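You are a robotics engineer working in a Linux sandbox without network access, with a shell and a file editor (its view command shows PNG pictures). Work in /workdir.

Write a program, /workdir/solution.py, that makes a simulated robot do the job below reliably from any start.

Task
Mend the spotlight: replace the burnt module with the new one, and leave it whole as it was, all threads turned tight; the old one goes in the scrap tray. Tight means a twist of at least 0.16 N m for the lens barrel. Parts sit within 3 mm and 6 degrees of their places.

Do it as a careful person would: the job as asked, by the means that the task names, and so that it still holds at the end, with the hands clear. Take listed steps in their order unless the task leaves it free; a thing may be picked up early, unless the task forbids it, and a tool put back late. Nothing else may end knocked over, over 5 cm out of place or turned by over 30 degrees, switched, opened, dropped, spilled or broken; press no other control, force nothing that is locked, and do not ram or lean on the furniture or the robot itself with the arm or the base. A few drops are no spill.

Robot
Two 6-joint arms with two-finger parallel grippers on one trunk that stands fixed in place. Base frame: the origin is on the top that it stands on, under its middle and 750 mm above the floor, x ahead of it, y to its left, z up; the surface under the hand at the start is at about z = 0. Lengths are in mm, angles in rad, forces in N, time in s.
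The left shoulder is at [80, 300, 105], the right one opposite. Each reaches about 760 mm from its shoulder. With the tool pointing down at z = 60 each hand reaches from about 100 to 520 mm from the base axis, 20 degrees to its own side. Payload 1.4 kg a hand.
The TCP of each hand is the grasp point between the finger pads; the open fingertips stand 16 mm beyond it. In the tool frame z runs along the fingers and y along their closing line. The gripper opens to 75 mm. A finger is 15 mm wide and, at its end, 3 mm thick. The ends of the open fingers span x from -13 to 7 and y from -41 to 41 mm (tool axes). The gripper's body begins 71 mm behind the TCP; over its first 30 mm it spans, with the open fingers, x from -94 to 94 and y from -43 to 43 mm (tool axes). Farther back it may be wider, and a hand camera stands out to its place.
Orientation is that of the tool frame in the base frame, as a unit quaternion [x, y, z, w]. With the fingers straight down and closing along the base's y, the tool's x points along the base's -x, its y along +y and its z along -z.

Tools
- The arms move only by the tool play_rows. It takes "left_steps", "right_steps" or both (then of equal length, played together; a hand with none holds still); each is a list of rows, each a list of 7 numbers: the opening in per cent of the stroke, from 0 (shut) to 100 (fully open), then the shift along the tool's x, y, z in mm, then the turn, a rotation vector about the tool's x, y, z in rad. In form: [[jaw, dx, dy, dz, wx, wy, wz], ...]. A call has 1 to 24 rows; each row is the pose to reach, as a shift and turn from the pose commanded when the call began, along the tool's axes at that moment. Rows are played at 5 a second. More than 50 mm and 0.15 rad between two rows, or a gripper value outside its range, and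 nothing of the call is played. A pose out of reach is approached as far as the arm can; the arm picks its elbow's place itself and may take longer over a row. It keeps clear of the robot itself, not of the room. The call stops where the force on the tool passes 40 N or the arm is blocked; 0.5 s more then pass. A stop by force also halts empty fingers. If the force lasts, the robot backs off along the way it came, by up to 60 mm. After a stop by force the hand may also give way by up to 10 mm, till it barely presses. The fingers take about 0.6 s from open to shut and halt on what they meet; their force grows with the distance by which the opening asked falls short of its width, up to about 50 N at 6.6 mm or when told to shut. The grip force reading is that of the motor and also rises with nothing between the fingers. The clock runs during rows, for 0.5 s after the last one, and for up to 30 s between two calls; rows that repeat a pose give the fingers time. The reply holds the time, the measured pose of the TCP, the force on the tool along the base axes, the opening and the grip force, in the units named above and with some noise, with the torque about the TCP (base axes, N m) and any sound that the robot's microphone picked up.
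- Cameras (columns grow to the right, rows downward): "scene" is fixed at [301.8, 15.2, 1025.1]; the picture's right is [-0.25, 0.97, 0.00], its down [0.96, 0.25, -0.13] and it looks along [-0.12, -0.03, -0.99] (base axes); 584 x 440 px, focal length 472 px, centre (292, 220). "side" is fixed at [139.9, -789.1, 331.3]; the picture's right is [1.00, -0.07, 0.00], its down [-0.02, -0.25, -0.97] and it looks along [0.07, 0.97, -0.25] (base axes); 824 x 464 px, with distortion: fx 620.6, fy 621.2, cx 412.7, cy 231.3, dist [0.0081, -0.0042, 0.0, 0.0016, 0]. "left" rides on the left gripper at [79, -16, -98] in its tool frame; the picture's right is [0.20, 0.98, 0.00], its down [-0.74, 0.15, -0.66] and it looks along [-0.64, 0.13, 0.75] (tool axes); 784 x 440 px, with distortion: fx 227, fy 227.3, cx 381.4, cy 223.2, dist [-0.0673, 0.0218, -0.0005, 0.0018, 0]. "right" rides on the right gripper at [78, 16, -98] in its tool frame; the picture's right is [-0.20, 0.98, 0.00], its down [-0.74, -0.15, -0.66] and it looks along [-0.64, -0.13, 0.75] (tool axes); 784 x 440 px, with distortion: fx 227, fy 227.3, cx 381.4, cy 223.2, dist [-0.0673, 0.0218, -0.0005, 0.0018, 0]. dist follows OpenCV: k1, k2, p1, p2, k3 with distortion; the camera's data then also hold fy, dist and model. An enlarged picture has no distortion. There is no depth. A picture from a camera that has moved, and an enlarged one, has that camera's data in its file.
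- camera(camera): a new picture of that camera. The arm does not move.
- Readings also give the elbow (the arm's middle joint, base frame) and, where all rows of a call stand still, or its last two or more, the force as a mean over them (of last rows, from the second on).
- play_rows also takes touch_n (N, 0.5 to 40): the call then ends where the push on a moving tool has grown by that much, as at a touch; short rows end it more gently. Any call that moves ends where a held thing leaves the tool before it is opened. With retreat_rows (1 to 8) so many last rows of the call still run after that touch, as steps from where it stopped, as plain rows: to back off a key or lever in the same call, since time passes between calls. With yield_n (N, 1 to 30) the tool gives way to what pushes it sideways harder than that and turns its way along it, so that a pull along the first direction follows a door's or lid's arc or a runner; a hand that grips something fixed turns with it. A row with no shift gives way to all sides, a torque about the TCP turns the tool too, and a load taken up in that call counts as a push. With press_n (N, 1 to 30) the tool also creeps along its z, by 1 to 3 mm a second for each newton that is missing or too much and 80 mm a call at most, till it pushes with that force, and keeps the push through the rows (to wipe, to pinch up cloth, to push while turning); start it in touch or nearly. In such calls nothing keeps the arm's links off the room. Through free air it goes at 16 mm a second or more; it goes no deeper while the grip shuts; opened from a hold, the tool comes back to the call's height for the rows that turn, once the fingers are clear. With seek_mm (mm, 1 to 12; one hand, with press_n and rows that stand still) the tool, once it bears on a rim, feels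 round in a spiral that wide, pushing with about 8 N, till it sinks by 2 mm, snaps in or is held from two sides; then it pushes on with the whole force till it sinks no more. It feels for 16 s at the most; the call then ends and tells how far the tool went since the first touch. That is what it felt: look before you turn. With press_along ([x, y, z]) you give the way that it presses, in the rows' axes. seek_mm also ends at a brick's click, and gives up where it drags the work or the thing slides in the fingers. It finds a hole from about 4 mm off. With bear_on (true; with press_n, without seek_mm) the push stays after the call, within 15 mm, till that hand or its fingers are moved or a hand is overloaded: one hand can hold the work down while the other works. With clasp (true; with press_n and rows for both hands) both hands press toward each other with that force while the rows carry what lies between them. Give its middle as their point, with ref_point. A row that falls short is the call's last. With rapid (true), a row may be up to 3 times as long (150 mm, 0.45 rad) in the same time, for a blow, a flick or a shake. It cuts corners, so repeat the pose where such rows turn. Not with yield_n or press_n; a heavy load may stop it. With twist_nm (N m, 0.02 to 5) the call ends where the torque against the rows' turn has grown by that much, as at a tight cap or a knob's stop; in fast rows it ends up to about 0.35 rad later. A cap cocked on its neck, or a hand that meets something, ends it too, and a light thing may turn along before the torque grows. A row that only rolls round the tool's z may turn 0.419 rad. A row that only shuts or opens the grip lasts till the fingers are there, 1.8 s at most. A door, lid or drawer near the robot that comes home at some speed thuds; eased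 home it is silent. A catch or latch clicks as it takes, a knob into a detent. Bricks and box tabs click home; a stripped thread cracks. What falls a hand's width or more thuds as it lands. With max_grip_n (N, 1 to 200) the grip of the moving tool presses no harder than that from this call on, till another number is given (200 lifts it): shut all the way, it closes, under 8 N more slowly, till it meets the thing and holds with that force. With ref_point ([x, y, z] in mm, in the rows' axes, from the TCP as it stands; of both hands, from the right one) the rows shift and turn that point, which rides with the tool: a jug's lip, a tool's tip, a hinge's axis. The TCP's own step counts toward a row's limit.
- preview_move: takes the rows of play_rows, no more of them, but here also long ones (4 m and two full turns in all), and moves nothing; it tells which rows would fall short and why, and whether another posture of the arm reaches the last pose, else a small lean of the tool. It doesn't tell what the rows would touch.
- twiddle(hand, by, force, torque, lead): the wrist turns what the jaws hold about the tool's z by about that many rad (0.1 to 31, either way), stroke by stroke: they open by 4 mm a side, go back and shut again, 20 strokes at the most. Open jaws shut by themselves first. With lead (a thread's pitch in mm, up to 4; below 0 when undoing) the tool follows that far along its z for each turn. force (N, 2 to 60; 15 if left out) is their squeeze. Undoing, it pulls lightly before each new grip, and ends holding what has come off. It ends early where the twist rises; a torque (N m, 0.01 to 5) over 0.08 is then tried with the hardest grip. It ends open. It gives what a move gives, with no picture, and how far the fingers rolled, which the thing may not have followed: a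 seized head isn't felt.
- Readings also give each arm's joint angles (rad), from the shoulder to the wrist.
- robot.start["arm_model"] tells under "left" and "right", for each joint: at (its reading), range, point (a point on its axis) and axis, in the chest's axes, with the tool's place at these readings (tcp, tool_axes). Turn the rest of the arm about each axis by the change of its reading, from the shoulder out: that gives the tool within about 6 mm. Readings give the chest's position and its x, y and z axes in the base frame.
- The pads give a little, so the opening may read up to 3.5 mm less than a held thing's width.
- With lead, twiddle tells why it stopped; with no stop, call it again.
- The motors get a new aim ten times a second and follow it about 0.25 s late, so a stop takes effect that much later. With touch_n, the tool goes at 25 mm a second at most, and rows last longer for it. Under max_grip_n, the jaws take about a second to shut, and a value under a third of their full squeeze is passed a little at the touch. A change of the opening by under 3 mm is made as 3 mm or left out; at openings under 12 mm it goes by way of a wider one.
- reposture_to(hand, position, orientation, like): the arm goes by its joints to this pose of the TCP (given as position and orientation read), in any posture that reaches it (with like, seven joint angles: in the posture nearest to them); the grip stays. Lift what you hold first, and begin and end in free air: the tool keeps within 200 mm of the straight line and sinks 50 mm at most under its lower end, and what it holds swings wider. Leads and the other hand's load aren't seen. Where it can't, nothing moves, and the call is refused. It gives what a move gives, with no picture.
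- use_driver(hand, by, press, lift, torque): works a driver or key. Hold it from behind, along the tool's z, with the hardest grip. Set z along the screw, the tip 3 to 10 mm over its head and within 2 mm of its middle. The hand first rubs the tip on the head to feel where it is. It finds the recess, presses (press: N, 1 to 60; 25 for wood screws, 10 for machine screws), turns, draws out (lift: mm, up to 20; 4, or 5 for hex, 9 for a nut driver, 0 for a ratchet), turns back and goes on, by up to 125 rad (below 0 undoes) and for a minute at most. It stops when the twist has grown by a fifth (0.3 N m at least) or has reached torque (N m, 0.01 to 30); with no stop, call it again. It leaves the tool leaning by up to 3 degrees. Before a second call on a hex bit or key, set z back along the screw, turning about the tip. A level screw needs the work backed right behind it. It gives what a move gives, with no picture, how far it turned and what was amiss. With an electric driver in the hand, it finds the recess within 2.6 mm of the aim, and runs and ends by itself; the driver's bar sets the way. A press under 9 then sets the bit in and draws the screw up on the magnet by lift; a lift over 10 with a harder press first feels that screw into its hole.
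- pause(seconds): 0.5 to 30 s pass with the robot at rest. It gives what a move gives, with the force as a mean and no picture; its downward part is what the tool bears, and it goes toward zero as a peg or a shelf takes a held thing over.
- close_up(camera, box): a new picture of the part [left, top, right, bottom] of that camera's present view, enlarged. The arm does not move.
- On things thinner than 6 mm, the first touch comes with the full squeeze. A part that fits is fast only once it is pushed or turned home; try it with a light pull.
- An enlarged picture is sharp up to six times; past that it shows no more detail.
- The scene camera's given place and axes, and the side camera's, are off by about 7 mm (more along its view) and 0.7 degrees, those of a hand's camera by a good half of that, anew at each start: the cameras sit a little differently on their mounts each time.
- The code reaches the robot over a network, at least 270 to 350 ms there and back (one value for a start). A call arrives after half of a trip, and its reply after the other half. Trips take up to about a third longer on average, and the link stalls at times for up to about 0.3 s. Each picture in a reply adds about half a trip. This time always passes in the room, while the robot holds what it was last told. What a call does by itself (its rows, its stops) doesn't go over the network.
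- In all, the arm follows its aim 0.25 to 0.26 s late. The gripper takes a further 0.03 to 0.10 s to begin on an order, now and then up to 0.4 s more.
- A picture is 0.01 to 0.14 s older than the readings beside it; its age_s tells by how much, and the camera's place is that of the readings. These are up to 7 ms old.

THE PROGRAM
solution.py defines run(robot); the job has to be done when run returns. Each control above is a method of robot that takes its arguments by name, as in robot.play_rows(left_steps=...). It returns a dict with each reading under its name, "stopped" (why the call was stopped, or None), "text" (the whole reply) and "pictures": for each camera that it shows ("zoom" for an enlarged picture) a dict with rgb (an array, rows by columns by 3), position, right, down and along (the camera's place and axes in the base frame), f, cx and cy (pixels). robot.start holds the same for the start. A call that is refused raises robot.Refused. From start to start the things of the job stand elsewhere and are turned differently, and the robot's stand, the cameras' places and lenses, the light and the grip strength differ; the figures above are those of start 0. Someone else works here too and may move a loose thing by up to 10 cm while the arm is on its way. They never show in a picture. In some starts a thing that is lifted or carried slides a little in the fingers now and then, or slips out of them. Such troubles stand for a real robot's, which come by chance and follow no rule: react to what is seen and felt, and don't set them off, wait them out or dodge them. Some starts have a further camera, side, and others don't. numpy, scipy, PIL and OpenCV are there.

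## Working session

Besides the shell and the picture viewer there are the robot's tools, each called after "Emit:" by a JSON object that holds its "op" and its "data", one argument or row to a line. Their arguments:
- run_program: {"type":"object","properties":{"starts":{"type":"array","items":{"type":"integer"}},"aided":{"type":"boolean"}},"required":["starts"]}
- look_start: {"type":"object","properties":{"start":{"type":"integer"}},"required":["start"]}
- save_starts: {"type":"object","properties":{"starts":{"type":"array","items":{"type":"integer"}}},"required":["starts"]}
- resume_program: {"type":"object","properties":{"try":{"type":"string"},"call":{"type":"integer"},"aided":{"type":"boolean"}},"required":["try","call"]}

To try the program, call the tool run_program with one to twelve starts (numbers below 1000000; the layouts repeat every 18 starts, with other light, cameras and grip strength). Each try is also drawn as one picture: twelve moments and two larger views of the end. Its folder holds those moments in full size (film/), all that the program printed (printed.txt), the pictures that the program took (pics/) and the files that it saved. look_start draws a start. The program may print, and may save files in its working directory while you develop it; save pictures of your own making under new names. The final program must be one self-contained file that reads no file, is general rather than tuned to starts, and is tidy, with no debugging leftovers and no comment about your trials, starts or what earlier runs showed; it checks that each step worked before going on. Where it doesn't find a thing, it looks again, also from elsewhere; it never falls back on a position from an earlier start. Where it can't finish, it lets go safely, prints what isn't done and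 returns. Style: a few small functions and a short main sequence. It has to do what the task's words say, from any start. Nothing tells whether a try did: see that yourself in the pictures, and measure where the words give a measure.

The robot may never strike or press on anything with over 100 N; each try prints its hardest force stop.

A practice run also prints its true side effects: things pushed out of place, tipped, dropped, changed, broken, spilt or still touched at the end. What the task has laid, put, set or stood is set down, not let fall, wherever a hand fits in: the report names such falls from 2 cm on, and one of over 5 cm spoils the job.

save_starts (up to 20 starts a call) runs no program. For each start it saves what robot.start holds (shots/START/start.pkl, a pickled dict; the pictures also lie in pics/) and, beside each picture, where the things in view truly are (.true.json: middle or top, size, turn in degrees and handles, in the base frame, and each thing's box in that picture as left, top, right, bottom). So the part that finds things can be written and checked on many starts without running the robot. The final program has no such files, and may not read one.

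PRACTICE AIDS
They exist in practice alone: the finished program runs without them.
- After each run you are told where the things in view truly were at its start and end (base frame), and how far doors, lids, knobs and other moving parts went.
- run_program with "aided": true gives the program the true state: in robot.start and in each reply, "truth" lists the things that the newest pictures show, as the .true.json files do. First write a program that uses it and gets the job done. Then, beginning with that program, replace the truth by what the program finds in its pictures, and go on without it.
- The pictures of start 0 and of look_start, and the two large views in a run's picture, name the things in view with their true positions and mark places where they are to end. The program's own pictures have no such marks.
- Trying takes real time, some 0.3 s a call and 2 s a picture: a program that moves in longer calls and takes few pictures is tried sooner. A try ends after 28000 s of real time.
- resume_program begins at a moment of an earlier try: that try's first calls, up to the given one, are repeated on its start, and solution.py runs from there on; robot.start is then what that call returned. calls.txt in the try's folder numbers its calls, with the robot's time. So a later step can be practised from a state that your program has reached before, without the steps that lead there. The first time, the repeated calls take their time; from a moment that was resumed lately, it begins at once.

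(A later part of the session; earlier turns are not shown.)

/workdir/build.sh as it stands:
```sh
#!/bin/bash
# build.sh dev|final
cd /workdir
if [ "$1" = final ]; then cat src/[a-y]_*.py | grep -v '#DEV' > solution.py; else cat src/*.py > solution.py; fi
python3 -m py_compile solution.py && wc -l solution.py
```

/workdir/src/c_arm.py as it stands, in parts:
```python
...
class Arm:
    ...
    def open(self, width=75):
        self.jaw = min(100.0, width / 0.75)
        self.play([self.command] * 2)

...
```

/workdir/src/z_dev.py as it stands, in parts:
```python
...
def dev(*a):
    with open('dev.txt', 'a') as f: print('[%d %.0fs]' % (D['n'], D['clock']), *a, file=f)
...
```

Emit:
{"op": "run_program", "data": {
  "starts": [58,59,60,61,62,63,64,65,66,67,68,69],
  "aided": true
}}

```text
start 58: the program ran to its end; ended at 609 s after 295 calls; force stops 0; side effects: none; picture: runs/052_start58/film.png
truly, at the start (base frame, mm): spotlight body middle [274.0, -203.0, 41.0], turned -104.0 degrees; new module middle [316.0, 16.0, 9.0], turned 176.0 degrees; reflector cup middle [274.0, -203.0, 96.0], turned -104.0 degrees; lens barrel middle [274.0, -203.0, 91.0], turned -104.0 degrees; burnt module middle [274.0, -203.0, 83.0], turned -104.0 degrees; scrap top [255.0, 190.0, 4.0], turned -87.0 degrees; scrap tray middle [255.0, 190.0, 14.0], turned -87.0 degrees; blue tote middle [625.0, -500.0, 50.0], turned -91.0 degrees; leaflet middle [642.0, 0.0, 133.0], turned -85.0 degrees
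truly, at the end (base frame, mm): spotlight body middle [274.0, -203.0, 41.0], turned -104.0 degrees; new module middle [274.0, -204.0, 83.0], turned 76.0 degrees; reflector cup middle [274.0, -204.0, 96.0], turned -109.0 degrees; lens barrel middle [274.0, -203.0, 91.0], turned -144.0 degrees; burnt module middle [261.0, 205.0, 13.0], turned -60.0 degrees; scrap top [255.0, 190.0, 4.0], turned -87.0 degrees; scrap tray middle [255.0, 190.0, 14.0], turned -87.0 degrees; blue tote middle [625.0, -500.0, 50.0], turned -91.0 degrees

start 59: the program ran to its end; ended at 754 s after 354 calls; force stops 0; side effects: none; picture: runs/052_start59/film.png
truly, at the start (base frame, mm): spotlight body middle [157.0, 0.0, 41.0], turned -137.0 degrees; new module middle [286.0, -195.0, 9.0], turned -151.0 degrees; reflector cup middle [157.0, 0.0, 96.0], turned -137.0 degrees; lens barrel middle [157.0, 0.0, 91.0], turned -137.0 degrees; burnt module middle [157.0, 0.0, 83.0], turned -137.0 degrees; scrap top [255.0, 240.0, 4.0], turned -87.0 degrees; scrap tray middle [255.0, 240.0, 14.0], turned -87.0 degrees; leaflet middle [546.0, 127.0, 133.0], turned -106.0 degrees; blue tote middle [625.0, -450.0, 50.0], turned -91.0 degrees
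truly, at the end (base frame, mm): spotlight body middle [157.0, 0.0, 41.0], turned -138.0 degrees; new module middle [157.0, 0.0, 83.0], turned -138.0 degrees; reflector cup middle [157.0, 0.0, 96.0], turned -141.0 degrees; lens barrel middle [157.0, 0.0, 91.0], turned 176.0 degrees; burnt module middle [255.0, 244.0, 13.0], turned -41.0 degrees; scrap top [255.0, 240.0, 4.0], turned -87.0 degrees; scrap tray middle [255.0, 240.0, 14.0], turned -87.0 degrees; blue tote middle [625.0, -450.0, 50.0], turned -91.0 degrees

start 60: the program ran to its end; ended at 730 s after 364 calls; force stops 0; side effects: none; picture: runs/052_start60/film.png
truly, at the start (base frame, mm): spotlight body middle [264.0, -79.0, 41.0], turned -87.0 degrees; new module middle [294.0, -197.0, 9.0], turned -170.0 degrees; reflector cup middle [264.0, -79.0, 96.0], turned -87.0 degrees; lens barrel middle [264.0, -79.0, 91.0], turned -87.0 degrees; burnt module middle [264.0, -79.0, 83.0], turned -87.0 degrees; scrap top [255.0, 140.0, 4.0], turned -87.0 degrees; scrap tray middle [255.0, 140.0, 14.0], turned -87.0 degrees; leaflet middle [565.0, 14.0, 133.0], turned -104.0 degrees; blue tote middle [625.0, -550.0, 50.0], turned -91.0 degrees
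truly, at the end (base frame, mm): spotlight body middle [264.0, -79.0, 41.0], turned -87.0 degrees; new module middle [265.0, -79.0, 83.0], turned 93.0 degrees; reflector cup middle [265.0, -79.0, 96.0], turned -87.0 degrees; lens barrel middle [264.0, -79.0, 91.0], turned -124.0 degrees; burnt module middle [253.0, 133.0, 13.0], turned -68.0 degrees; scrap top [255.0, 140.0, 4.0], turned -87.0 degrees; scrap tray middle [255.0, 140.0, 14.0], turned -87.0 degrees; blue tote middle [625.0, -550.0, 50.0], turned -91.0 degrees

start 61: the program ran to its end; ended at 752 s after 387 calls; force stops 0; side effects: none; picture: runs/052_start61/film.png
truly, at the start (base frame, mm): spotlight body middle [364.0, -111.0, 41.0], turned -63.0 degrees; new module middle [239.0, -255.0, 9.0], turned -54.0 degrees; reflector cup middle [364.0, -111.0, 96.0], turned -63.0 degrees; lens barrel middle [364.0, -111.0, 91.0], turned -63.0 degrees; burnt module middle [364.0, -111.0, 83.0], turned -63.0 degrees; scrap top [305.0, 140.0, 4.0], turned -87.0 degrees; scrap tray middle [305.0, 140.0, 14.0], turned -87.0 degrees; leaflet middle [607.0, -154.0, 133.0], turned -95.0 degrees; blue tote middle [675.0, -550.0, 50.0], turned -91.0 degrees
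truly, at the end (base frame, mm): spotlight body middle [364.0, -111.0, 41.0], turned -63.0 degrees; new module middle [365.0, -111.0, 83.0], turned -63.0 degrees; reflector cup middle [365.0, -111.0, 96.0], turned -46.0 degrees; lens barrel middle [364.0, -111.0, 91.0], turned -103.0 degrees; burnt module middle [305.0, 130.0, 13.0], turned -32.0 degrees; scrap top [305.0, 140.0, 4.0], turned -87.0 degrees; scrap tray middle [305.0, 140.0, 14.0], turned -87.0 degrees; blue tote middle [675.0, -550.0, 50.0], turned -91.0 degrees
Setback: the part slipped from the right hand

start 62: the program ran to its end; ended at 769 s after 382 calls; force stops 0; side effects: none; picture: runs/052_start62/film.png
truly, at the start (base frame, mm): spotlight body middle [295.0, -54.0, 41.0], turned -84.0 degrees; new module middle [283.0, -182.0, 9.0], turned 130.0 degrees; reflector cup middle [295.0, -54.0, 96.0], turned -84.0 degrees; lens barrel middle [295.0, -54.0, 91.0], turned -84.0 degrees; burnt module middle [295.0, -54.0, 83.0], turned -84.0 degrees; scrap top [305.0, 190.0, 4.0], turned -87.0 degrees; scrap tray middle [305.0, 190.0, 14.0], turned -87.0 degrees; leaflet middle [543.0, -75.0, 133.0], turned -91.0 degrees; blue tote middle [675.0, -500.0, 50.0], turned -91.0 degrees
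truly, at the end (base frame, mm): spotlight body middle [295.0, -54.0, 41.0], turned -84.0 degrees; new module middle [295.0, -54.0, 83.0], turned 96.0 degrees; reflector cup middle [295.0, -54.0, 96.0], turned -86.0 degrees; lens barrel middle [295.0, -54.0, 91.0], turned -91.0 degrees; burnt module middle [305.0, 190.0, 13.0], turned -53.0 degrees; scrap top [305.0, 190.0, 4.0], turned -87.0 degrees; scrap tray middle [305.0, 190.0, 14.0], turned -87.0 degrees; blue tote middle [675.0, -500.0, 50.0], turned -91.0 degrees

start 63: the program ran to its end; ended at 716 s after 373 calls; force stops 0; side effects: none; picture: runs/052_start63/film.png
truly, at the start (base frame, mm): spotlight body middle [181.0, -90.0, 41.0], turned -67.0 degrees; new module middle [369.0, -83.0, 9.0], turned 133.0 degrees; reflector cup middle [181.0, -90.0, 96.0], turned -67.0 degrees; lens barrel middle [181.0, -90.0, 91.0], turned -67.0 degrees; burnt module middle [181.0, -90.0, 83.0], turned -67.0 degrees; scrap top [305.0, 190.0, 4.0], turned -87.0 degrees; scrap tray middle [305.0, 190.0, 14.0], turned -87.0 degrees; leaflet middle [607.0, 60.0, 133.0], turned -107.0 degrees; blue tote middle [675.0, -500.0, 50.0], turned -91.0 degrees
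truly, at the end (base frame, mm): spotlight body middle [181.0, -90.0, 41.0], turned -67.0 degrees; new module middle [181.0, -90.0, 83.0], turned 113.0 degrees; reflector cup middle [181.0, -90.0, 96.0], turned -89.0 degrees; lens barrel middle [181.0, -90.0, 91.0], turned -106.0 degrees; burnt module middle [306.0, 191.0, 13.0], turned -17.0 degrees; scrap top [305.0, 190.0, 4.0], turned -87.0 degrees; scrap tray middle [305.0, 190.0, 14.0], turned -87.0 degrees; blue tote middle [675.0, -500.0, 50.0], turned -91.0 degrees

start 64: the program ran to its end; ended at 710 s after 349 calls; force stops 0; side effects: none; picture: runs/052_start64/film.png
truly, at the start (base frame, mm): spotlight body middle [339.0, -89.0, 41.0], turned -59.0 degrees; new module middle [405.0, -239.0, 9.0], turned -118.0 degrees; reflector cup middle [339.0, -89.0, 96.0], turned -59.0 degrees; lens barrel middle [339.0, -89.0, 91.0], turned -59.0 degrees; burnt module middle [339.0, -89.0, 83.0], turned -59.0 degrees; scrap top [305.0, 190.0, 4.0], turned -87.0 degrees; scrap tray middle [305.0, 190.0, 14.0], turned -87.0 degrees; leaflet middle [594.0, -67.0, 133.0], turned -99.0 degrees; blue tote middle [675.0, -500.0, 50.0], turned -91.0 degrees
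truly, at the end (base frame, mm): spotlight body middle [339.0, -89.0, 41.0], turned -59.0 degrees; new module middle [338.0, -89.0, 83.0], turned -59.0 degrees; reflector cup middle [338.0, -89.0, 96.0], turned -58.0 degrees; lens barrel middle [339.0, -89.0, 91.0], turned -102.0 degrees; burnt module middle [318.0, 186.0, 13.0], turned -30.0 degrees; scrap top [305.0, 190.0, 4.0], turned -87.0 degrees; scrap tray middle [305.0, 190.0, 14.0], turned -87.0 degrees; blue tote middle [675.0, -500.0, 50.0], turned -91.0 degrees

start 65: the program ran to its end; ended at 693 s after 342 calls; force stops 0; side effects: none; picture: runs/052_start65/film.png
truly, at the start (base frame, mm): spotlight body middle [214.0, 9.0, 41.0], turned -105.0 degrees; new module middle [383.0, -103.0, 9.0], turned -104.0 degrees; reflector cup middle [214.0, 9.0, 96.0], turned -105.0 degrees; lens barrel middle [214.0, 9.0, 91.0], turned -105.0 degrees; burnt module middle [214.0, 9.0, 83.0], turned -105.0 degrees; scrap top [305.0, 190.0, 4.0], turned -87.0 degrees; scrap tray middle [305.0, 190.0, 14.0], turned -87.0 degrees; leaflet middle [602.0, 56.0, 133.0], turned -99.0 degrees; blue tote middle [675.0, -500.0, 50.0], turned -91.0 degrees
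truly, at the end (base frame, mm): spotlight body middle [214.0, 9.0, 41.0], turned -105.0 degrees; new module middle [214.0, 10.0, 83.0], turned -105.0 degrees; reflector cup middle [214.0, 10.0, 96.0], turned 178.0 degrees; lens barrel middle [214.0, 9.0, 91.0], turned -143.0 degrees; burnt module middle [305.0, 192.0, 13.0], turned -65.0 degrees; scrap top [305.0, 190.0, 4.0], turned -87.0 degrees; scrap tray middle [305.0, 190.0, 14.0], turned -87.0 degrees; blue tote middle [675.0, -500.0, 50.0], turned -91.0 degrees

start 66: the program ran to its end; ended at 750 s after 351 calls; force stops 0; side effects: none; picture: runs/052_start66/film.png
truly, at the start (base frame, mm): spotlight body middle [294.0, 62.0, 41.0], turned -14.0 degrees; new module middle [216.0, -159.0, 9.0], turned 75.0 degrees; reflector cup middle [294.0, 62.0, 96.0], turned -14.0 degrees; lens barrel middle [294.0, 62.0, 91.0], turned -14.0 degrees; burnt module middle [294.0, 62.0, 83.0], turned -14.0 degrees; scrap top [255.0, 290.0, 4.0], turned -87.0 degrees; scrap tray middle [255.0, 290.0, 14.0], turned -87.0 degrees; blue tote middle [625.0, -400.0, 50.0], turned -91.0 degrees; leaflet middle [626.0, -7.0, 133.0], turned -83.0 degrees
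truly, at the end (base frame, mm): spotlight body middle [294.0, 62.0, 41.0], turned -14.0 degrees; new module middle [294.0, 62.0, 83.0], turned 166.0 degrees; reflector cup middle [295.0, 62.0, 96.0], turned -52.0 degrees; lens barrel middle [294.0, 62.0, 91.0], turned -59.0 degrees; burnt module middle [256.0, 291.0, 13.0], turned 87.0 degrees; scrap top [255.0, 290.0, 4.0], turned -87.0 degrees; scrap tray middle [255.0, 290.0, 14.0], turned -87.0 degrees; blue tote middle [625.0, -400.0, 50.0], turned -91.0 degrees
Setback: the new module is not where it should be

start 67: the program ran to its end; ended at 690 s after 341 calls; force stops 0; side effects: none; picture: runs/052_start67/film.png
truly, at the start (base frame, mm): spotlight body middle [303.0, -106.0, 41.0], turned -71.0 degrees; new module middle [451.0, -112.0, 9.0], turned -143.0 degrees; reflector cup middle [303.0, -106.0, 96.0], turned -71.0 degrees; lens barrel middle [303.0, -106.0, 91.0], turned -71.0 degrees; burnt module middle [303.0, -106.0, 83.0], turned -71.0 degrees; scrap top [305.0, 90.0, 4.0], turned -87.0 degrees; scrap tray middle [305.0, 90.0, 14.0], turned -87.0 degrees; leaflet middle [640.0, -152.0, 133.0], turned -94.0 degrees; blue tote middle [675.0, -600.0, 50.0], turned -91.0 degrees
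truly, at the end (base frame, mm): spotlight body middle [303.0, -106.0, 41.0], turned -71.0 degrees; new module middle [303.0, -106.0, 83.0], turned 109.0 degrees; reflector cup middle [304.0, -106.0, 96.0], turned -65.0 degrees; lens barrel middle [303.0, -106.0, 91.0], turned -108.0 degrees; burnt module middle [309.0, 87.0, 13.0], turned -52.0 degrees; scrap top [305.0, 90.0, 4.0], turned -87.0 degrees; scrap tray middle [305.0, 90.0, 14.0], turned -87.0 degrees; blue tote middle [675.0, -600.0, 50.0], turned -91.0 degrees

start 68: the program ran to its end; ended at 686 s after 319 calls; force stops 0; side effects: none; picture: runs/052_start68/film.png
truly, at the start (base frame, mm): spotlight body middle [209.0, 45.0, 41.0], turned -85.0 degrees; new module middle [230.0, -195.0, 9.0], turned 159.0 degrees; reflector cup middle [209.0, 45.0, 96.0], turned -85.0 degrees; lens barrel middle [209.0, 45.0, 91.0], turned -85.0 degrees; burnt module middle [209.0, 45.0, 83.0], turned -85.0 degrees; scrap top [305.0, 290.0, 4.0], turned -87.0 degrees; scrap tray middle [305.0, 290.0, 14.0], turned -87.0 degrees; blue tote middle [675.0, -400.0, 50.0], turned -91.0 degrees; leaflet middle [641.0, 98.0, 133.0], turned -101.0 degrees
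truly, at the end (base frame, mm): spotlight body middle [209.0, 45.0, 41.0], turned -85.0 degrees; new module middle [209.0, 45.0, 83.0], turned -84.0 degrees; reflector cup middle [209.0, 45.0, 96.0], turned -85.0 degrees; lens barrel middle [209.0, 45.0, 91.0], turned -126.0 degrees; burnt module middle [305.0, 291.0, 13.0], turned 7.0 degrees; scrap top [305.0, 290.0, 4.0], turned -87.0 degrees; scrap tray middle [305.0, 290.0, 14.0], turned -87.0 degrees; blue tote middle [675.0, -400.0, 50.0], turned -91.0 degrees

start 69: the program ran to its end; ended at 736 s after 348 calls; force stops 0; side effects: none; picture: runs/052_start69/film.png
truly, at the start (base frame, mm): spotlight body middle [384.0, -144.0, 41.0], turned -164.0 degrees; new module middle [241.0, -182.0, 9.0], turned 99.0 degrees; reflector cup middle [384.0, -144.0, 96.0], turned -164.0 degrees; lens barrel middle [384.0, -144.0, 91.0], turned -164.0 degrees; burnt module middle [384.0, -144.0, 83.0], turned -164.0 degrees; scrap top [305.0, 140.0, 4.0], turned -87.0 degrees; scrap tray middle [305.0, 140.0, 14.0], turned -87.0 degrees; leaflet middle [651.0, -120.0, 133.0], turned -79.0 degrees; blue tote middle [675.0, -550.0, 50.0], turned -91.0 degrees
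truly, at the end (base frame, mm): spotlight body middle [384.0, -144.0, 41.0], turned -164.0 degrees; new module middle [384.0, -144.0, 83.0], turned 16.0 degrees; reflector cup middle [384.0, -144.0, 96.0], turned -164.0 degrees; lens barrel middle [384.0, -144.0, 91.0], turned 163.0 degrees; burnt module middle [308.0, 152.0, 13.0], turned -129.0 degrees; scrap top [305.0, 140.0, 4.0], turned -87.0 degrees; scrap tray middle [305.0, 140.0, 14.0], turned -87.0 degrees; blue tote middle [675.0, -550.0, 50.0], turned -91.0 degrees
Setback: the part slipped from the right hand
```

```bash
cd /workdir && for s in 62 58; do echo == $s; grep -n 'STEP' runs/052_start$s/dev.txt | cut -c1-80; n=$(grep -n 'STEP scrap' runs/052_start$s/dev.txt | tail -1 | cut -d: -f1); sed -n "$((n-26)),$((n))p" runs/052_start$s/dev.txt | cut -c1-260; done
```

```text
== 62
1:[0 0s] STEP take_off lens barrel
104:[23 189s] STEP take_off reflector cup
142:[31 241s] STEP scrap burnt module
191:[41 306s] STEP put_on new module
268:[57 403s] STEP put_on reflector cup
306:[66 451s] STEP screw_on lens barrel
491:[99 761s] STEP scrap burnt module
[96 708s]    play l 2 {'max_grip_n': 25} p [296.7 -54.1 103.3] lag [-0.7  1.1 -2.6] [1.9 0.5 0.6] F [-0.3, 1.7, 0.5] Mz -0.03 open 53.5
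[96 714s]    play l 24 {'twist_nm': 0.3} p [297.8 -52.9 102.6] lag [-0.7  1.3 -3.4] [ 1.1  0.6 -0.4] F [-0.7, 0.5, 1.7] Mz 0.02 open 53.2
[96 718s]    play l 20 {'twist_nm': 0.3} p [298.6 -52.7 102.4] lag [-0.2  1.5 -4.2] [ 2.   0.5 -0.7] F [0.8, 0.6, -0.3] Mz 0.06 open 53.2
[97 718s] fix 0.94 [-0.7 -0.4  0.1] [-0.   0.2 -0.1]
[97 718s] see lens barrel 0.93 [ 0.1 -0.  -0.4] [ 0.  -0.1  0. ] at [ 0.1 -0.3 62.5] [  0.1  -0.1 -88.7] TRUE [295.0, -54.0] yaw -15.0 tilt 0 z 63.0
[97 720s]    play l 2  p [298.  -53.4 102.3] lag [-0.3  1.7 -4.1] [ 2.   0.6 -0.2] F [-0.5, 0.9, -0.7] Mz 0.03 open 75.0
[97 724s]    play l 12  p [296.4 -52.  102.1] lag [-0.3 -1.  -1.9] [1.5 0.3 0.6] F [-0.1, 1.4, -0.4] Mz 0.0 open 75.0
[97 726s]    play l 2 {'max_grip_n': 25} p [295.9 -54.7 102.3] lag [ 0.1  1.7 -2.1] [1.7 0.4 0.6] F [-0.5, -0.1, 0.9] Mz 0.03 open 53.8
[97 732s]    play l 24 {'twist_nm': 0.3} p [297.7 -53.3 101.3] lag [-0.6  1.6 -2.6] [ 1.1  0.4 -0.2] F [-0.2, -1.5, 1.6] Mz 0.03 open 53.5
[97 738s]    play l 20 {'twist_nm': 0.3} p [297.6 -54.9 101.1] lag [ 0.8  3.6 -3.3] [ 2.   0.5 -1.7] F [-0.3, 0.7, 0.1] Mz 0.19 open 53.0
[98 738s] fix 0.94 [ 0.3 -0.  -0. ] [-0.  -0.1 -0. ]
[98 738s] see lens barrel 0.93 [-0.1 -0.  -0.4] [-0.   0.1 -0. ] at [-0.  -0.3 62.1] [ -0.1  -0.1 -88.7] TRUE [295.0, -54.0] yaw -81.0 tilt 0 z 62.0
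[98 741s]    play l 2  p [298.  -53.5 100.2] lag [ 0.6  2.2 -2.5] [ 1.7  0.7 -0.2] F [-0.1, 1.0, -1.0] Mz 0.02 open 75.0
[98 744s]    play l 12  p [296.8 -51.9 101.9] lag [-0.8 -1.1 -2.1] [1.5 0.3 0.7] F [-1.2, 1.4, -0.4] Mz 0.01 open 75.0
[98 746s]    play l 2 {'max_grip_n': 25} p [296.1 -54.4 101.9] lag [-0.1  1.4 -2.1] [1.8 0.5 0.6] F [-0.1, 1.8, 0.1] Mz -0.07 open 53.8
[98 750s]    play l 24 {'twist_nm': 0.3} p [298.2 -54.1 101.9] lag [-1.3  2.3 -3.5] [  0.3   1.8 -30.4] F [0.4, -0.8, -0.2] Mz -0.1 open 53.2 stopped in row 8 (left hand): the torque grew by the amount asked; the commanded pose is now the measured one
[99 750s] fix 0.95 [ 0.  -0.1 -0.4] [ 0.   0.  -0.1]
[99 750s] see lens barrel 0.87 [ 0.5  0.1 -0.2] [ 0.1 -0.2 -0. ] at [ 0.4 -0.2 61.9] [  0.1  -0.2 -88.7] TRUE [295.0, -54.0] yaw -87.0 tilt 0 z 62.0
[99 752s]    play l 2  p [297.5 -54.6 101.6] lag [ 0.7  0.4 -0.2] [-0.   0.  -0.9] F [0.0, -0.9, -0.4] Mz 0.03 open 53.2
[99 753s]    play l 2  p [297.4 -54.6 101.6] lag [ 0.8  0.4 -0.2] [ 0.1  0.  -1.9] F [0.1, -1.3, 0.7] Mz 0.27 open 53.2
[99 754s]    play l 2  p [297.9 -54.4 101.5] lag [ 0.4  0.2 -0.1] [ 0.  -0.2 -2.3] F [0.2, -0.2, 0.8] Mz 0.24 open 53.2
[99 756s]    play l 2  p [297.6 -54.6 101.5] lag [ 0.7  0.4 -0.1] [ 0.  -0.1 -2.6] F [1.0, -0.5, -0.2] Mz 0.23 open 53.2
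[99 757s]    play l 2  p [297.6 -54.6 101.5] lag [ 0.7  0.4 -0.1] [ 0.  -0.2 -2.5] F [0.4, -0.1, 0.6] Mz 0.24 open 53.2
[99 758s]    play l 2  p [298.  -54.4 101.5] lag [ 0.3  0.2 -0.1] [-0.  -0.4 -3. ] F [-0.3, -0.5, 0.8] Mz 0.35 open 53.2
[99 759s]    play l 2  p [298.1 -54.3 101.6] lag [ 0.2  0.1 -0.2] [ 0.  -0.4 -3.6] F [-0.3, -1.7, 1.8] Mz 0.54 open 53.2
[99 761s]    play l 2  p [298.5 -53.3 101.4] lag [-0.2 -0.9  0. ] [-0.4 -0.2 -0.9] F [1.5, -0.6, 0.4] Mz 0.01 open 75.0
[99 761s] STEP scrap burnt module
== 58
1:[0 0s] STEP take_off lens barrel
111:[24 188s] STEP take_off reflector cup
144:[32 229s] STEP scrap burnt module
180:[41 273s] STEP put_on new module
225:[53 332s] STEP put_on reflector cup
264:[62 377s] STEP screw_on lens barrel
388:[87 602s] STEP scrap burnt module
[84 536s] see lens barrel 0.88 [ 0.   0.  -0.6] [ 0.  -0.1  0. ] at [ 0.2 -0.1 63.9] [  0.1  -0.1 -74.7] TRUE [274.0, -204.0] yaw 175.0 tilt 0 z 64.0
[84 538s]    play r 2  p [ 284.6 -200.4   99.4] lag [-0.7  0.1 -0.2] [-0.1  1.  -0.2] F [-0.8, 0.2, 0.1] Mz 0.0 open 74.8
[84 542s]    play r 17  p [ 285.9 -206.    99.5] lag [-0.2  1.4  1.9] [0.3 0.8 0.4] F [-0.6, -0.3, -0.3] Mz -0.03 open 74.8
[84 544s]    play r 2 {'max_grip_n': 25} p [ 286.1 -204.7   99.7] lag [-0.4  0.1  1.6] [0.2 0.8 0. ] F [0.6, -0.9, -0.3] Mz 0.02 open 53.7
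[84 549s]    play r 18 {'twist_nm': 0.3} p [ 284.1 -201.1   98.9] lag [ 0.   0.3 -0. ] [-0.1  0.7 -0.9] F [-0.6, 0.0, 0.2] Mz 0.01 open 53.6
[85 549s] fix 0.99 [0.1 0.1 0.1] [-0.1  0.  -0.1]
[85 549s] see lens barrel 0.88 [-0.   0.  -0.6] [0. 0. 0.] at [ 0.2 -0.1 63.3] [  0.1  -0.1 -74.7] TRUE [274.0, -204.0] yaw 67.0 tilt 0 z 63.0
[85 551s]    play r 2  p [ 284.3 -201.1   99. ] lag [-0.2  0.4 -0. ] [-0.2  0.7 -0.5] F [0.0, -0.2, -0.3] Mz 0.03 open 74.6
[85 555s]    play r 17  p [ 285.6 -205.9   99.6] lag [0.1 1.3 1. ] [0.2 0.9 0.3] F [-0.6, 0.5, 0.0] Mz -0.04 open 74.6
[85 557s]    play r 2 {'max_grip_n': 25} p [ 286.5 -205.5   99.6] lag [-0.8  0.9  1. ] [0.2 0.9 0.3] F [-0.8, 0.0, 0.0] Mz -0.01 open 53.4
[85 563s]    play r 24 {'twist_nm': 0.3} p [ 284.4 -203.9   99.8] lag [-0.3  0.2  0.2] [ 0.3 -0.1 -0.7] F [0.5, 0.5, 0.4] Mz 0.0 open 53.0
[85 568s]    play r 24 {'twist_nm': 0.3} p [ 283.8 -202.1   99.5] lag [-0.1  0.1 -0.6] [-0.1  0.9 -1. ] F [0.4, 1.5, 0.7] Mz 0.03 open 53.0
[85 573s]    play r 18 {'twist_nm': 0.3} p [ 284.3 -201.1   98.9] lag [-0.2  0.3 -0.7] [-0.1  1.1 -1.1] F [-0.4, 1.0, 1.7] Mz 0.07 open 53.0
[86 573s] fix 0.96 [-0.2  0.1  0.1] [-0.1 -0.   0.1]
[86 573s] see lens barrel 0.89 [ 0.  -0.  -0.6] [-0.  0. -0.] at [ 0.2 -0.2 62.6] [  0.1  -0.1 -74.7] TRUE [274.0, -204.0] yaw -41.0 tilt 0 z 63.0
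[86 575s]    play r 2  p [ 283.5 -200.6   96.8] lag [ 0.4 -0.1  1.5] [ 0.1  0.4 -0.2] F [0.1, 0.0, -1.3] Mz 0.0 open 75.0
[86 579s]    play r 17  p [ 286.2 -206.    99.2] lag [-0.5  1.3  0.9] [0.6 0.8 0.5] F [-0.1, 0.4, 0.1] Mz -0.02 open 75.0
[86 581s]    play r 2 {'max_grip_n': 25} p [ 286.  -205.8   99. ] lag [-0.4  1.2  1.1] [0.3 0.6 0.3] F [-0.7, 0.4, 0.6] Mz 0.04 open 53.6
[86 587s]    play r 24 {'twist_nm': 0.3} p [ 284.  -203.9   99.2] lag [0.2 0.2 0.1] [ 0.3  0.2 -0.7] F [1.3, 0.5, 0.1] Mz 0.05 open 53.4
[86 592s]    play r 24 {'twist_nm': 0.3} p [ 283.2 -202.2   98.9] lag [ 0.5  0.2 -0.6] [ 0.   0.8 -1.1] F [-1.2, 0.4, 0.4] Mz 0.16 open 53.4
[86 597s]    play r 18 {'twist_nm': 0.3} p [ 283.8 -201.1   98.7] lag [ 0.2  0.4 -1.2] [ 0.6  0.7 -6.7] F [0.3, 0.2, 2.0] Mz -0.12 open 53.4 stopped in row 17 (right hand): the torque grew by the amount asked; the commanded pose is now the measured one
[87 597s] fix 0.97 [-0.   0.3 -0.3] [-0.  0.  0.]
[87 597s] see lens barrel 0.90 [-0.   0.  -0.5] [-0.  0. -0.] at [ 0.2 -0.1 62.1] [  0.1  -0.1 -74.7] TRUE [274.0, -203.0] yaw -144.0 tilt 0 z 62.0
[87 599s]    play r 2  p [ 283.5 -200.4   98.3] lag [ 0.3 -0.5  0.1] [-0.   0.  -1.1] F [0.0, -0.7, -0.4] Mz 0.21 open 53.4
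[87 600s]    play r 2  p [ 283.5 -200.4   98.3] lag [ 0.3 -0.5  0.1] [ 0.1 -0.  -2.2] F [-0.3, -1.6, 0.2] Mz 0.41 open 53.4
[87 602s]    play r 2  p [ 284.1 -199.7   98.4] lag [-0.3 -1.2  0. ] [-0.6  0.2 -0.5] F [-0.6, -0.3, -0.6] Mz 0.03 open 75.0
[87 602s] STEP scrap burnt module
```

```bash
cd /workdir && cat > /tmp/y.py <<'EOF'
import glob,re,numpy as np
out=[]
for f in sorted(glob.glob('runs/0[345]*_start*/dev.txt')):
    t=open(f).read()
    if 'STEP screw_on' not in t or 'DROPPED' in t: continue
    ys=re.findall(r'see lens barrel.*TRUE \[.*?\] yaw (\S+) tilt (\S+) z (\S+)',t)
    if len(ys)<5 or float(ys[-1][2])>62.5 or float(ys[0][2])!=62: continue
    d=(float(ys[-1][0])-float(ys[0][0])+180)%360-180
    tail=t[t.rindex('see lens barrel'):]
    mz=[float(x) for x in re.findall(r'Mz (\S+)',tail)][:13]
    arm=re.findall(r'play (\w)',tail)[:1]
    out.append((d,f[5:-8],arm,mz))
for o in sorted(out): print(*o)
EOF
python3 /tmp/y.py | cut -c1-150
```

```text
-136.0 045_start177 ['r'] [0.11, 0.26, 0.48, 0.02, -0.01, -0.01]
-131.0 045_start176 ['l'] [0.06, 0.27, 0.19, 0.49, -0.01, -0.01, 0.02]
-105.0 044_start176 ['r'] [0.22, 0.31, 0.59, -0.01, -0.05, 0.01]
-85.0 045_start180 ['l'] [0.12, 0.31, 0.43, 0.03, -0.02, 0.01]
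-81.0 030_start125 ['l'] [0.18, 0.39, -0.01, 0.0, 0.02]
-77.0 045_start178 ['l'] [0.16, 0.31, 0.45, 0.03, 0.02, -0.01]
-59.0 032_start130 ['r'] [0.18, 0.43, 0.03, 0.01, -0.01]
-58.0 031_start130 ['r'] [0.16, 0.21, 0.51, 0.04, -0.02, -0.02]
-53.0 037_start163 ['r'] [0.15, 0.4, 0.05, -0.03, 0.0]
-51.0 036_start147 ['r'] [0.21, 0.45, 0.02, -0.03, -0.01]
-49.0 031_start136 ['r'] [0.27, 0.34, 0.53, 0.01, -0.03, -0.03]
-49.0 037_start154 ['r'] [0.2, 0.32, 0.6, 0.02, -0.01, -0.02]
-48.0 030_start129 ['r'] [0.18, 0.4, 0.0, -0.03, 0.03]
-48.0 046_start192 ['l'] [0.17, 0.38, 0.05, 0.03, 0.02]
-47.0 030_start123 ['r'] [0.27, 0.4, 0.04, -0.02, -0.02]
-47.0 037_start159 ['r'] [0.25, 0.36, 0.03, 0.03, 0.02]
-47.0 039_start172 ['r'] [0.16, 0.3, 0.34, 0.27, 0.42, 0.01, 0.02, 0.0]
-47.0 046_start191 ['l'] [0.21, 0.35, 0.47, 0.05, 0.02, -0.02]
-47.0 052_start59 ['r'] [0.28, 0.36, 0.03, 0.0, 0.07]
-46.0 031_start135 ['r'] [0.15, 0.2, 0.47, 0.01, 0.01, -0.03]
-45.0 030_start119 ['l'] [0.19, 0.31, 0.44, 0.04, 0.02, -0.05]
-45.0 032_start119 ['l'] [0.22, 0.49, 0.03, 0.0, -0.01]
-45.0 052_start66 ['l'] [0.23, 0.35, 0.38, 0.02, 0.03, 0.03]
-44.0 030_start121 ['r'] [0.23, 0.33, 0.53, 0.04, 0.02, 0.02]
-44.0 030_start128 ['r'] [0.11, 0.43, 0.04, 0.01, 0.01]
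-44.0 036_start140 ['l'] [0.24, 0.37, 0.0, 0.02, -0.02]
-44.0 037_start160 ['l'] [0.23, 0.36, 0.04, -0.02, -0.02]
-44.0 039_start164 ['r'] [0.23, 0.45, 0.02, -0.01, -0.02]
-44.0 039_start166 ['r'] [0.26, 0.38, 0.02, 0.0, 0.01]
-44.0 039_start174 ['l'] [0.2, 0.38, 0.01, -0.02, -0.02]
-44.0 046_start188 ['r'] [0.21, 0.28, 0.49, 0.02, -0.02, -0.01]
-43.0 031_start131 ['r'] [0.21, 0.34, 0.35, 0.4, 0.04, 0.01, 0.01]
-43.0 037_start156 ['l'] [0.12, 0.25, 0.42, 0.01, -0.04, -0.03]
-43.0 037_start161 ['l'] [0.15, 0.33, 0.49, -0.02, -0.03, -0.03]
-43.0 052_start64 ['r'] [0.21, 0.29, 0.52, 0.01, 0.0, -0.03]
-42.0 030_start122 ['l'] [0.17, 0.27, 0.55, 0.03, 0.01, -0.02]
-42.0 031_start133 ['r'] [0.21, 0.44, -0.01, -0.01, 0.03]
-42.0 031_start138 ['l'] [0.11, 0.17, 0.45, 0.0, 0.02, -0.03]
-41.0 030_start127 ['r'] [0.19, 0.34, 0.46, 0.03, 0.0, 0.02]
-41.0 036_start148 ['r'] [0.21, 0.36, -0.02, 0.0, -0.01]
-41.0 039_start169 ['r'] [0.26, 0.39, 0.04, 0.02, 0.0]
-41.0 046_start190 ['r'] [0.13, 0.39, 0.0, -0.03, -0.01]
-41.0 052_start68 ['l'] [0.22, 0.22, 0.44, -0.02, 0.0, 0.01]
-40.0 036_start141 ['r'] [0.18, 0.36, 0.01, 0.0, 0.0]
-40.0 036_start144 ['l'] [0.22, 0.35, 0.53, 0.06, 0.02, -0.01]
-40.0 036_start146 ['r'] [0.25, 0.37, 0.02, 0.01, -0.01]
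-40.0 036_start151 ['r'] [0.13, 0.45, 0.06, 0.02, 0.03]
-40.0 037_start153 ['r'] [0.17, 0.39, 0.02, 0.0, -0.03]
-40.0 037_start157 ['r'] [0.26, 0.38, 0.01, -0.01, -0.03]
-40.0 037_start158 ['l'] [0.27, 0.41, 0.04, -0.05, 0.0]
-40.0 046_start184 ['r'] [0.16, 0.42, 0.04, -0.01, -0.01]
-40.0 046_start194 ['l'] [0.29, 0.48, 0.03, -0.03, 0.01]
-40.0 052_start58 ['r'] [0.21, 0.41, 0.03, 0.03, -0.05]
-40.0 052_start61 ['r'] [0.2, 0.35, 0.54, 0.03, 0.01, 0.0]
-39.0 031_start137 ['l'] [0.2, 0.34, 0.48, 0.03, -0.02, -0.02]
-39.0 031_start139 ['r'] [0.21, 0.19, 0.33, 0.46, 0.03, 0.01, 0.0]
-39.0 036_start150 ['r'] [0.15, 0.43, -0.04, -0.02, -0.02]
-39.0 052_start63 ['r'] [0.19, 0.26, 0.53, -0.01, 0.01, -0.01]
-38.0 032_start132 ['r'] [0.25, 0.41, 0.01, -0.04, -0.01]
-38.0 052_start65 ['l'] [0.15, 0.32, 0.33, 0.31, 0.36, 0.06, -0.02, -0.01]
-37.0 032_start135 ['r'] [0.26, 0.35, 0.48, 0.06, -0.02, 0.03]
-37.0 052_start60 ['r'] [0.22, 0.27, 0.38, -0.01, -0.02, 0.0]
-37.0 052_start67 ['r'] [0.29, 0.32, 0.59, -0.02, -0.01, 0.01]
-36.0 039_start175 ['r'] [0.22, 0.35, 0.5, 0.07, -0.03, -0.01]
-36.0 046_start195 ['r'] [0.19, 0.28, 0.52, 0.02, -0.01, 0.0]
-35.0 037_start155 ['l'] [0.17, 0.31, 0.5, 0.01, -0.06, -0.03]
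-34.0 046_start189 ['r'] [0.22, 0.31, 0.44, 0.06, 0.0, -0.02]
-33.0 045_start179 ['l'] [0.15, 0.29, 0.43, 0.0, 0.03, 0.02]
-33.0 052_start69 ['r'] [0.17, 0.28, 0.53, 0.0, 0.0, 0.01]
-31.0 046_start187 ['r'] [0.23, 0.4, 0.01, 0.0, -0.02]
-25.0 031_start126 ['l'] [0.19, 0.37, 0.02, -0.03, -0.01]
-25.0 036_start145 ['r'] [0.19, 0.38, 0.03, 0.05, -0.01]
-25.0 046_start186 ['r'] [0.14, 0.31, 0.42, 0.01, -0.01, 0.0]
-24.0 037_start162 ['l'] [0.08, 0.28, 0.44, 0.04, -0.02, -0.05]
-14.0 044_start183 ['r'] [0.2, 0.44, 0.06, -0.02, 0.0]
-8.0 046_start185 ['r'] [0.09, 0.33, 0.48, -0.01, -0.01, -0.02]
-6.0 031_start134 ['l'] [0.19, 0.21, 0.43, -0.01, 0.02, 0.02]
-6.0 039_start165 ['r'] [0.17, 0.36, 0.0, 0.0, -0.03]
-6.0 039_start170 ['l'] [0.09, 0.21, 0.34, 0.46, 0.02, 0.04, 0.03]
-4.0 031_start3 ['r'] [0.22, 0.33, 0.51, 0.04, -0.01, -0.02]
-3.0 052_start62 ['l'] [0.03, 0.27, 0.24, 0.23, 0.24, 0.35, 0.54, 0.01, 0.01, 0.01]
11.0 044_start180 ['l'] [0.0, 0.01, 0.01]
14.0 030_start113 ['l'] [0.23, 0.3, 0.53, 0.0, 0.02, 0.0]
16.0 039_start171 ['r'] [0.2, 0.31, 0.43, -0.01, -0.02, -0.04]
18.0 036_start149 ['l'] [0.12, 0.35, 0.56, 0.01, 0.02, 0.01]
36.0 036_start143 ['l'] [0.22, 0.4, 0.02, -0.04, -0.06]
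39.0 039_start168 ['r'] [0.19, 0.28, 0.43, -0.01, -0.02, -0.01]
41.0 030_start124 ['l'] [0.26, 0.42, 0.02, 0.01, 0.05]
44.0 036_start142 ['l'] [0.2, 0.36, -0.05, -0.01, -0.04]
60.0 044_start181 ['l'] [0.02, -0.01, -0.01]
83.0 044_start182 ['r'] [0.31, 0.35, 0.41, 0.01, -0.03, -0.02]
87.0 045_start182 ['r'] [0.2, 0.44, 0.01, -0.01, -0.02]
125.0 045_start181 ['r'] [0.07, 0.27, 0.42, 0.03, 0.02, 0.0]
164.0 043_start177 ['r'] [-0.02, 0.03]
164.0 044_start177 ['r'] [0.02, 0.06]
```

```bash
cd /workdir && sed -n '20,50p' runs/052_start62/dev.txt | cut -c1-220; tail -22 runs/052_start62/calls.txt | cut -c1-140; head -40 runs/052_start62/calls.txt | cut -c1-100; cat res.sh
```

```text
[5 32s]    play r 4  p [296.6 -52.  149. ] lag [-0.5 -0.3 -5. ] [-0.6  0.1 -0.3] F [0.5, -0.3, 1.0] Mz 0.01 open 75.0
[6 32s] fix 0.98 [ 0.1 -0.3 -0. ] [-0.  -0.1 -0. ]
[6 32s] see lens barrel 0.99 [-0.1  0.1  0. ] [ 0. -0. -0.] at [ 0.   0.  62.1] [ 0. -0. -0.] TRUE [295.0, -54.0] yaw -84.0 tilt 0 z 62.0
[6 36s]    play r 13  p [295.3 -53.1 102.1] lag [ 0.  -0.6 -3. ] [-0.6 -0.1 -0.1] F [0.7, -0.1, 0.4] Mz 0.0 open 75.0
[7 36s] fix 0.98 [-0.  -0.8 -0.2] [-0.2 -0.   0. ]
[7 36s] see lens barrel 0.95 [ 0.1 -0.1 -0. ] [0. 0. 0.] at [ 0.1 -0.  62.1] [0.1 0.  0. ] TRUE [295.0, -54.0] yaw -84.0 tilt 0 z 62.0
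[7 38s]    play r 3  p [295.8 -53.5 100.4] lag [-0.2 -0.7 -3.4] [-0.5 -0.1 -0. ] F [-0.3, 0.1, 0.2] Mz 0.03 open 75.0
[7 39s]    play r 2  p [295.8 -53.6 100.5] lag [-0.1 -0.2 -1.8] [-0.3 -0.1 -0. ] F [0.2, -1.0, -0.1] Mz -0.03 open 75.0
[7 42s]    play r 2 {'max_grip_n': 25} p [295.8 -53.7 100.4] lag [-0.1 -0.1 -1.7] [-0.3 -0.1 -0. ] F [0.3, 0.0, 0.7] Mz 0.09 open 53.5
[7 46s]    play r 18 {'twist_nm': 1.5} p [300.5 -57.9 100.6] lag [-2.   1.4  0.1] [0.3 0.9 0.9] F [1.2, 0.0, -1.5] Mz 0.03 open 53.0
[8 46s] fix 0.95 [-2.   0.3  0.5] [-0.2  0.3 -0.1]
[8 46s] see lens barrel 0.91 [-0.1  0.2  0.6] [ 0.  -0.1 -0. ] at [ 0.   0.2 62.7] [ 0.1 -0.  -0. ] TRUE [295.0, -54.0] yaw 21.0 tilt 0 z 63.0
[8 48s]    play r 2  p [298.  -56.9 101.2] lag [-1.5  0.7 -0.1] [0.1 0.7 0.6] F [0.3, -0.8, 0.0] Mz -0.01 open 75.0
[8 53s]    play r 17  p [294.1 -55.4 100. ] lag [1.3 1.8 0.5] [-0.3 -0.2 -0.2] F [-0.4, -1.4, -0.4] Mz 0.03 open 75.0
[8 55s]    play r 2 {'max_grip_n': 25} p [294.9 -53.4 100.8] lag [ 0.5 -0.2 -0.2] [-0.6 -0.1 -0. ] F [-0.5, -1.2, 0.4] Mz -0.03 open 53.5
[8 60s]    play r 18 {'twist_nm': 1.5} p [298.7 -55.6 100.4] lag [-0.2 -1.   0.8] [-0.3  0.5  0.8] F [-0.4, -0.6, 1.2] Mz -0.06 open 53.2
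[9 60s] fix 0.97 [-0.6  0.7  0.2] [0.  0.1 0.1]
[9 60s] see lens barrel 0.90 [ 0.  -0.1  0.6] [-0.1 -0.  -0. ] at [ 0.   0.1 63.3] [ 0.1 -0.  -0. ] TRUE [295.0, -54.0] yaw 132.0 tilt 0 z 63.0
[9 62s]    play r 2  p [297.9 -54.9 100.7] lag [ 0.  -1.   0.7] [-0.2  0.4  0.8] F [0.8, -0.3, -0.7] Mz -0.01 open 75.0
[9 66s]    play r 17  p [294.5 -55.4 100.7] lag [1.  1.8 0.5] [-0.3 -0.1 -0.3] F [0.4, -0.5, -0.4] Mz -0.01 open 75.0
[9 68s]    play r 2 {'max_grip_n': 25} p [295.4 -52.9 101.5] lag [ 0.1 -0.7 -0.3] [-0.5  0.1  0.1] F [-0.5, -1.6, 0.4] Mz 0.01 open 53.5
[9 72s]    play r 18 {'twist_nm': 1.5} p [298.2 -54.4 101.7] lag [ 0.3 -2.1  0.2] [-0.5  0.4  0.7] F [-0.2, 0.5, -0.1] Mz -0.04 open 53.5
[10 72s] fix 0.96 [-0.3  0.2 -0.3] [ 0.  -0.   0.1]
[10 72s] see lens barrel 0.90 [-0.1 -0.   0.6] [-0.   0.1 -0. ] at [-0.   0.1 64. ] [ 0.   0.1 -0. ] TRUE [295.0, -54.0] yaw -118.0 tilt 0 z 64.0
[10 75s]    play r 2  p [297.8 -54.7 101.2] lag [ 0.4 -1.6  0.4] [-0.4  0.3  0.5] F [-1.0, 0.7, -0.3] Mz -0.01 open 74.5
[10 79s]    play r 17  p [294.2 -55.  101.9] lag [ 1.2  1.4 -0.1] [-0.5 -0.2 -0.4] F [0.0, -1.7, 0.5] Mz 0.02 open 74.5
[10 81s]    play r 2 {'max_grip_n': 25} p [294.9 -52.7 102.1] lag [ 0.5 -0.9 -0.3] [-0.9  0.1 -0.1] F [0.1, -0.2, 0.2] Mz 0.0 open 54.0
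[10 86s]    play r 18 {'twist_nm': 1.5} p [298.1 -54.2 101.9] lag [ 0.4 -2.3  0.6] [-0.7  0.4  0.4] F [-2.8, 0.2, 0.3] Mz -0.04 open 53.8
[11 86s] fix 0.98 [-0.2 -0.1  0.1] [0. 0. 0.]
[11 86s] see lens barrel 0.89 [-0.   0.1  0.5] [ 0.  0. -0.] at [-0.   0.1 64.5] [ 0.   0.1 -0. ] TRUE [295.0, -54.0] yaw -8.0 tilt 0 z 65.0
[11 88s]    play r 2  p [296.4 -56.1 102.1] lag [ 2.  -0.5  0.5] [-0.3  0.1  0.5] F [-1.0, -0.1, -0.8] Mz -0.05 open 74.8
361 720.5 s play_rows
362 723.8 s play_rows
363 725.9 s play_rows
364 731.7 s play_rows
365 738.5 s play_rows
366 738.9 s close_up
367 740.6 s play_rows
368 743.9 s play_rows
369 746.2 s play_rows
370 749.7 s play_rows
371 750.1 s close_up
372 751.6 s play_rows
373 752.9 s play_rows
374 754.2 s play_rows
375 755.5 s play_rows
376 756.8 s play_rows
377 758.1 s play_rows
378 759.4 s play_rows
379 760.8 s play_rows
380 766.6 s play_rows
381 768.7 s play_rows
382 769.1 s close_up
1 3.8 s play_rows
2 8.0 s play_rows
3 8.4 s close_up
4 10.9 s play_rows
5 11.3 s close_up
6 17.6 s play_rows
7 17.9 s close_up
8 21.8 s play_rows
9 22.2 s close_up
10 23.7 s play_rows
11 28.9 s play_rows
12 29.3 s close_up
13 30.0 s close_up
14 31.9 s play_rows
15 32.3 s close_up
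16 36.0 s play_rows
17 36.4 s close_up
18 38.1 s play_rows
19 39.4 s play_rows
20 41.7 s play_rows
21 46.2 s play_rows
22 46.6 s close_up
23 48.3 s play_rows
24 52.6 s play_rows
25 55.0 s play_rows
26 59.5 s play_rows
27 59.9 s close_up
28 61.6 s play_rows
29 65.9 s play_rows
30 68.0 s play_rows
31 72.5 s play_rows
32 72.9 s close_up
33 74.7 s play_rows
34 79.0 s play_rows
35 81.1 s play_rows
36 85.6 s play_rows
37 86.0 s close_up
38 87.7 s play_rows
39 92.0 s play_rows
40 94.1 s play_rows
#!/bin/bash
# res.sh 'python state code' : dev build that starts from a given state
cd /workdir; ./build.sh dev; python3 - "$1" <<'P'
import sys
s=open('solution.py').read().replace('RESUME = None','RESUME = %r'%sys.argv[1]); open('solution.py','w').write(s)
P
```

```bash
cd /workdir && cat > solution.py <<'EOF'
import numpy as np
from scipy.spatial.transform import Rotation
def run(robot):
    r = robot.start
    side = 'left' if r['left_opening'] < 60 else 'right'
    R0 = Rotation.from_quat(r[side + '_orientation'])
    out = []
    for k in range(45):
        R = Rotation.from_quat(r[side + '_orientation'])
        w = (R.as_matrix().T @ [0, 0, 0.015 if k < 25 else 0.04]).tolist()
        r = robot.play_rows(**{side + '_steps': [[0, 0, 0, 0, *w]] * 2})
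        R = Rotation.from_quat(r[side + '_orientation'])
        out.append('%.1f:%.2f' % (np.degrees((R * R0.inv()).as_rotvec()[2]), r[side + '_moment'][2]))
    print(' '.join(out))
EOF
tail -14 runs/039_start168/calls.txt; n=$(grep -n 'STEP scrap' runs/039_start168/dev.txt | tail -1 | cut -d: -f1); sed -n "$((n-16)),$((n))p" runs/039_start168/dev.txt | cut -c1-200
```

```text
386 726.8 s play_rows
387 731.1 s play_rows
388 733.5 s play_rows
389 739.2 s play_rows
390 744.7 s play_rows
391 749.5 s play_rows
392 749.8 s close_up
393 751.2 s play_rows
394 752.4 s play_rows
395 753.6 s play_rows
396 755.0 s play_rows
397 760.6 s play_rows
398 762.2 s play_rows
399 762.5 s close_up
[107 721s]    play r 24 {'twist_nm': 0.3} p [ 254.5 -102.6   99.2] lag [-0.7 -0.3  0.1] [-0.4  1.  -1.1] F [0.7, 0.5, -0.6] Mz 0.06 open 53.4
[107 725s]    play r 18 {'twist_nm': 0.3} p [ 254.8 -101.7   98.9] lag [-1.2  0.1 -0.2] [-0.4  0.9 -1.1] F [0.0, 0.4, -0.1] Mz 0.03 open 53.4
[108 725s] fix 0.97 [-0.1 -0.2  0.1] [-0. -0.  0.]
[108 725s] see lens barrel 0.88 [-0.   0.1 -0.6] [ 0.1  0.  -0. ] at [ 0.2 -0.  62.7] [  0.1  -0.  -58.5] TRUE [259.0, -85.0] yaw 52.0 tilt 0 z 63.0
[108 727s]    play r 2  p [ 253.7 -102.7   98.6] lag [-0.1  0.9  0.2] [-0.1  0.8 -0.9] F [0.1, -0.9, -0.6] Mz 0.03 open 75.0
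[108 731s]    play r 17  p [ 257.  -105.7  100.1] lag [-0.3  1.1  0.5] [0.  1.  0.1] F [-0.3, 0.8, 0.6] Mz -0.07 open 75.0
[108 734s]    play r 2 {'max_grip_n': 25} p [ 257.5 -105.4   99.9] lag [-0.8  0.8  0.7] [-0.   0.8 -0.1] F [-1.6, -0.4, -0.2] Mz 0.04 open 53.8
[108 739s]    play r 24 {'twist_nm': 0.3} p [ 255.3 -104.2   99.6] lag [-0.3 -0.  -0. ] [-0.2  0.1 -1.3] F [0.2, 1.3, 0.9] Mz 0.06 open 53.8
[108 745s]    play r 24 {'twist_nm': 0.3} p [ 255.  -103.3   99.2] lag [-1.1  0.4 -0.5] [-0.4  0.9 -2. ] F [-0.7, 0.3, 0.5] Mz 0.11 open 53.8
[108 750s]    play r 18 {'twist_nm': 0.3} p [ 253.8 -102.4   99.3] lag [ 0.5  0.7 -1.2] [ -0.1   0.7 -10.8] F [-0.3, -0.4, 1.1] Mz -0.14 open 53.8 stopped in row 14 (right hand): the torque grew by th
[109 750s] fix 0.96 [ 0.1  0.4 -0. ] [-0.1 -0.1 -0.1]
[109 750s] see lens barrel 0.87 [-0.1  0.1 -0.5] [-0.   0.1 -0. ] at [ 0.1  0.  62.2] [  0.    0.  -58.5] TRUE [259.0, -85.0] yaw -48.0 tilt 0 z 62.0
[109 751s]    play r 2  p [ 254.  -102.    99.3] lag [-0.1  0.   0. ] [-0.   0.1 -0.9] F [0.0, -1.1, 0.1] Mz 0.19 open 53.8
[109 752s]    play r 2  p [ 253.9 -101.9   99.2] lag [ 0.  -0.1  0. ] [ 0.1  0.1 -1.9] F [0.1, -0.2, 0.2] Mz 0.28 open 53.8
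[109 754s]    play r 2  p [ 253.9 -101.9   99.2] lag [ 0.  -0.1  0.1] [-0.   0.2 -2.6] F [0.4, -0.5, 1.1] Mz 0.43 open 53.8
[109 755s]    play r 2  p [ 254.1 -100.4   99.3] lag [-0.3 -1.6 -0.1] [-0.6  0.2 -0.6] F [0.3, -0.9, 1.0] Mz -0.01 open 74.6
[109 755s] STEP scrap burnt module
```

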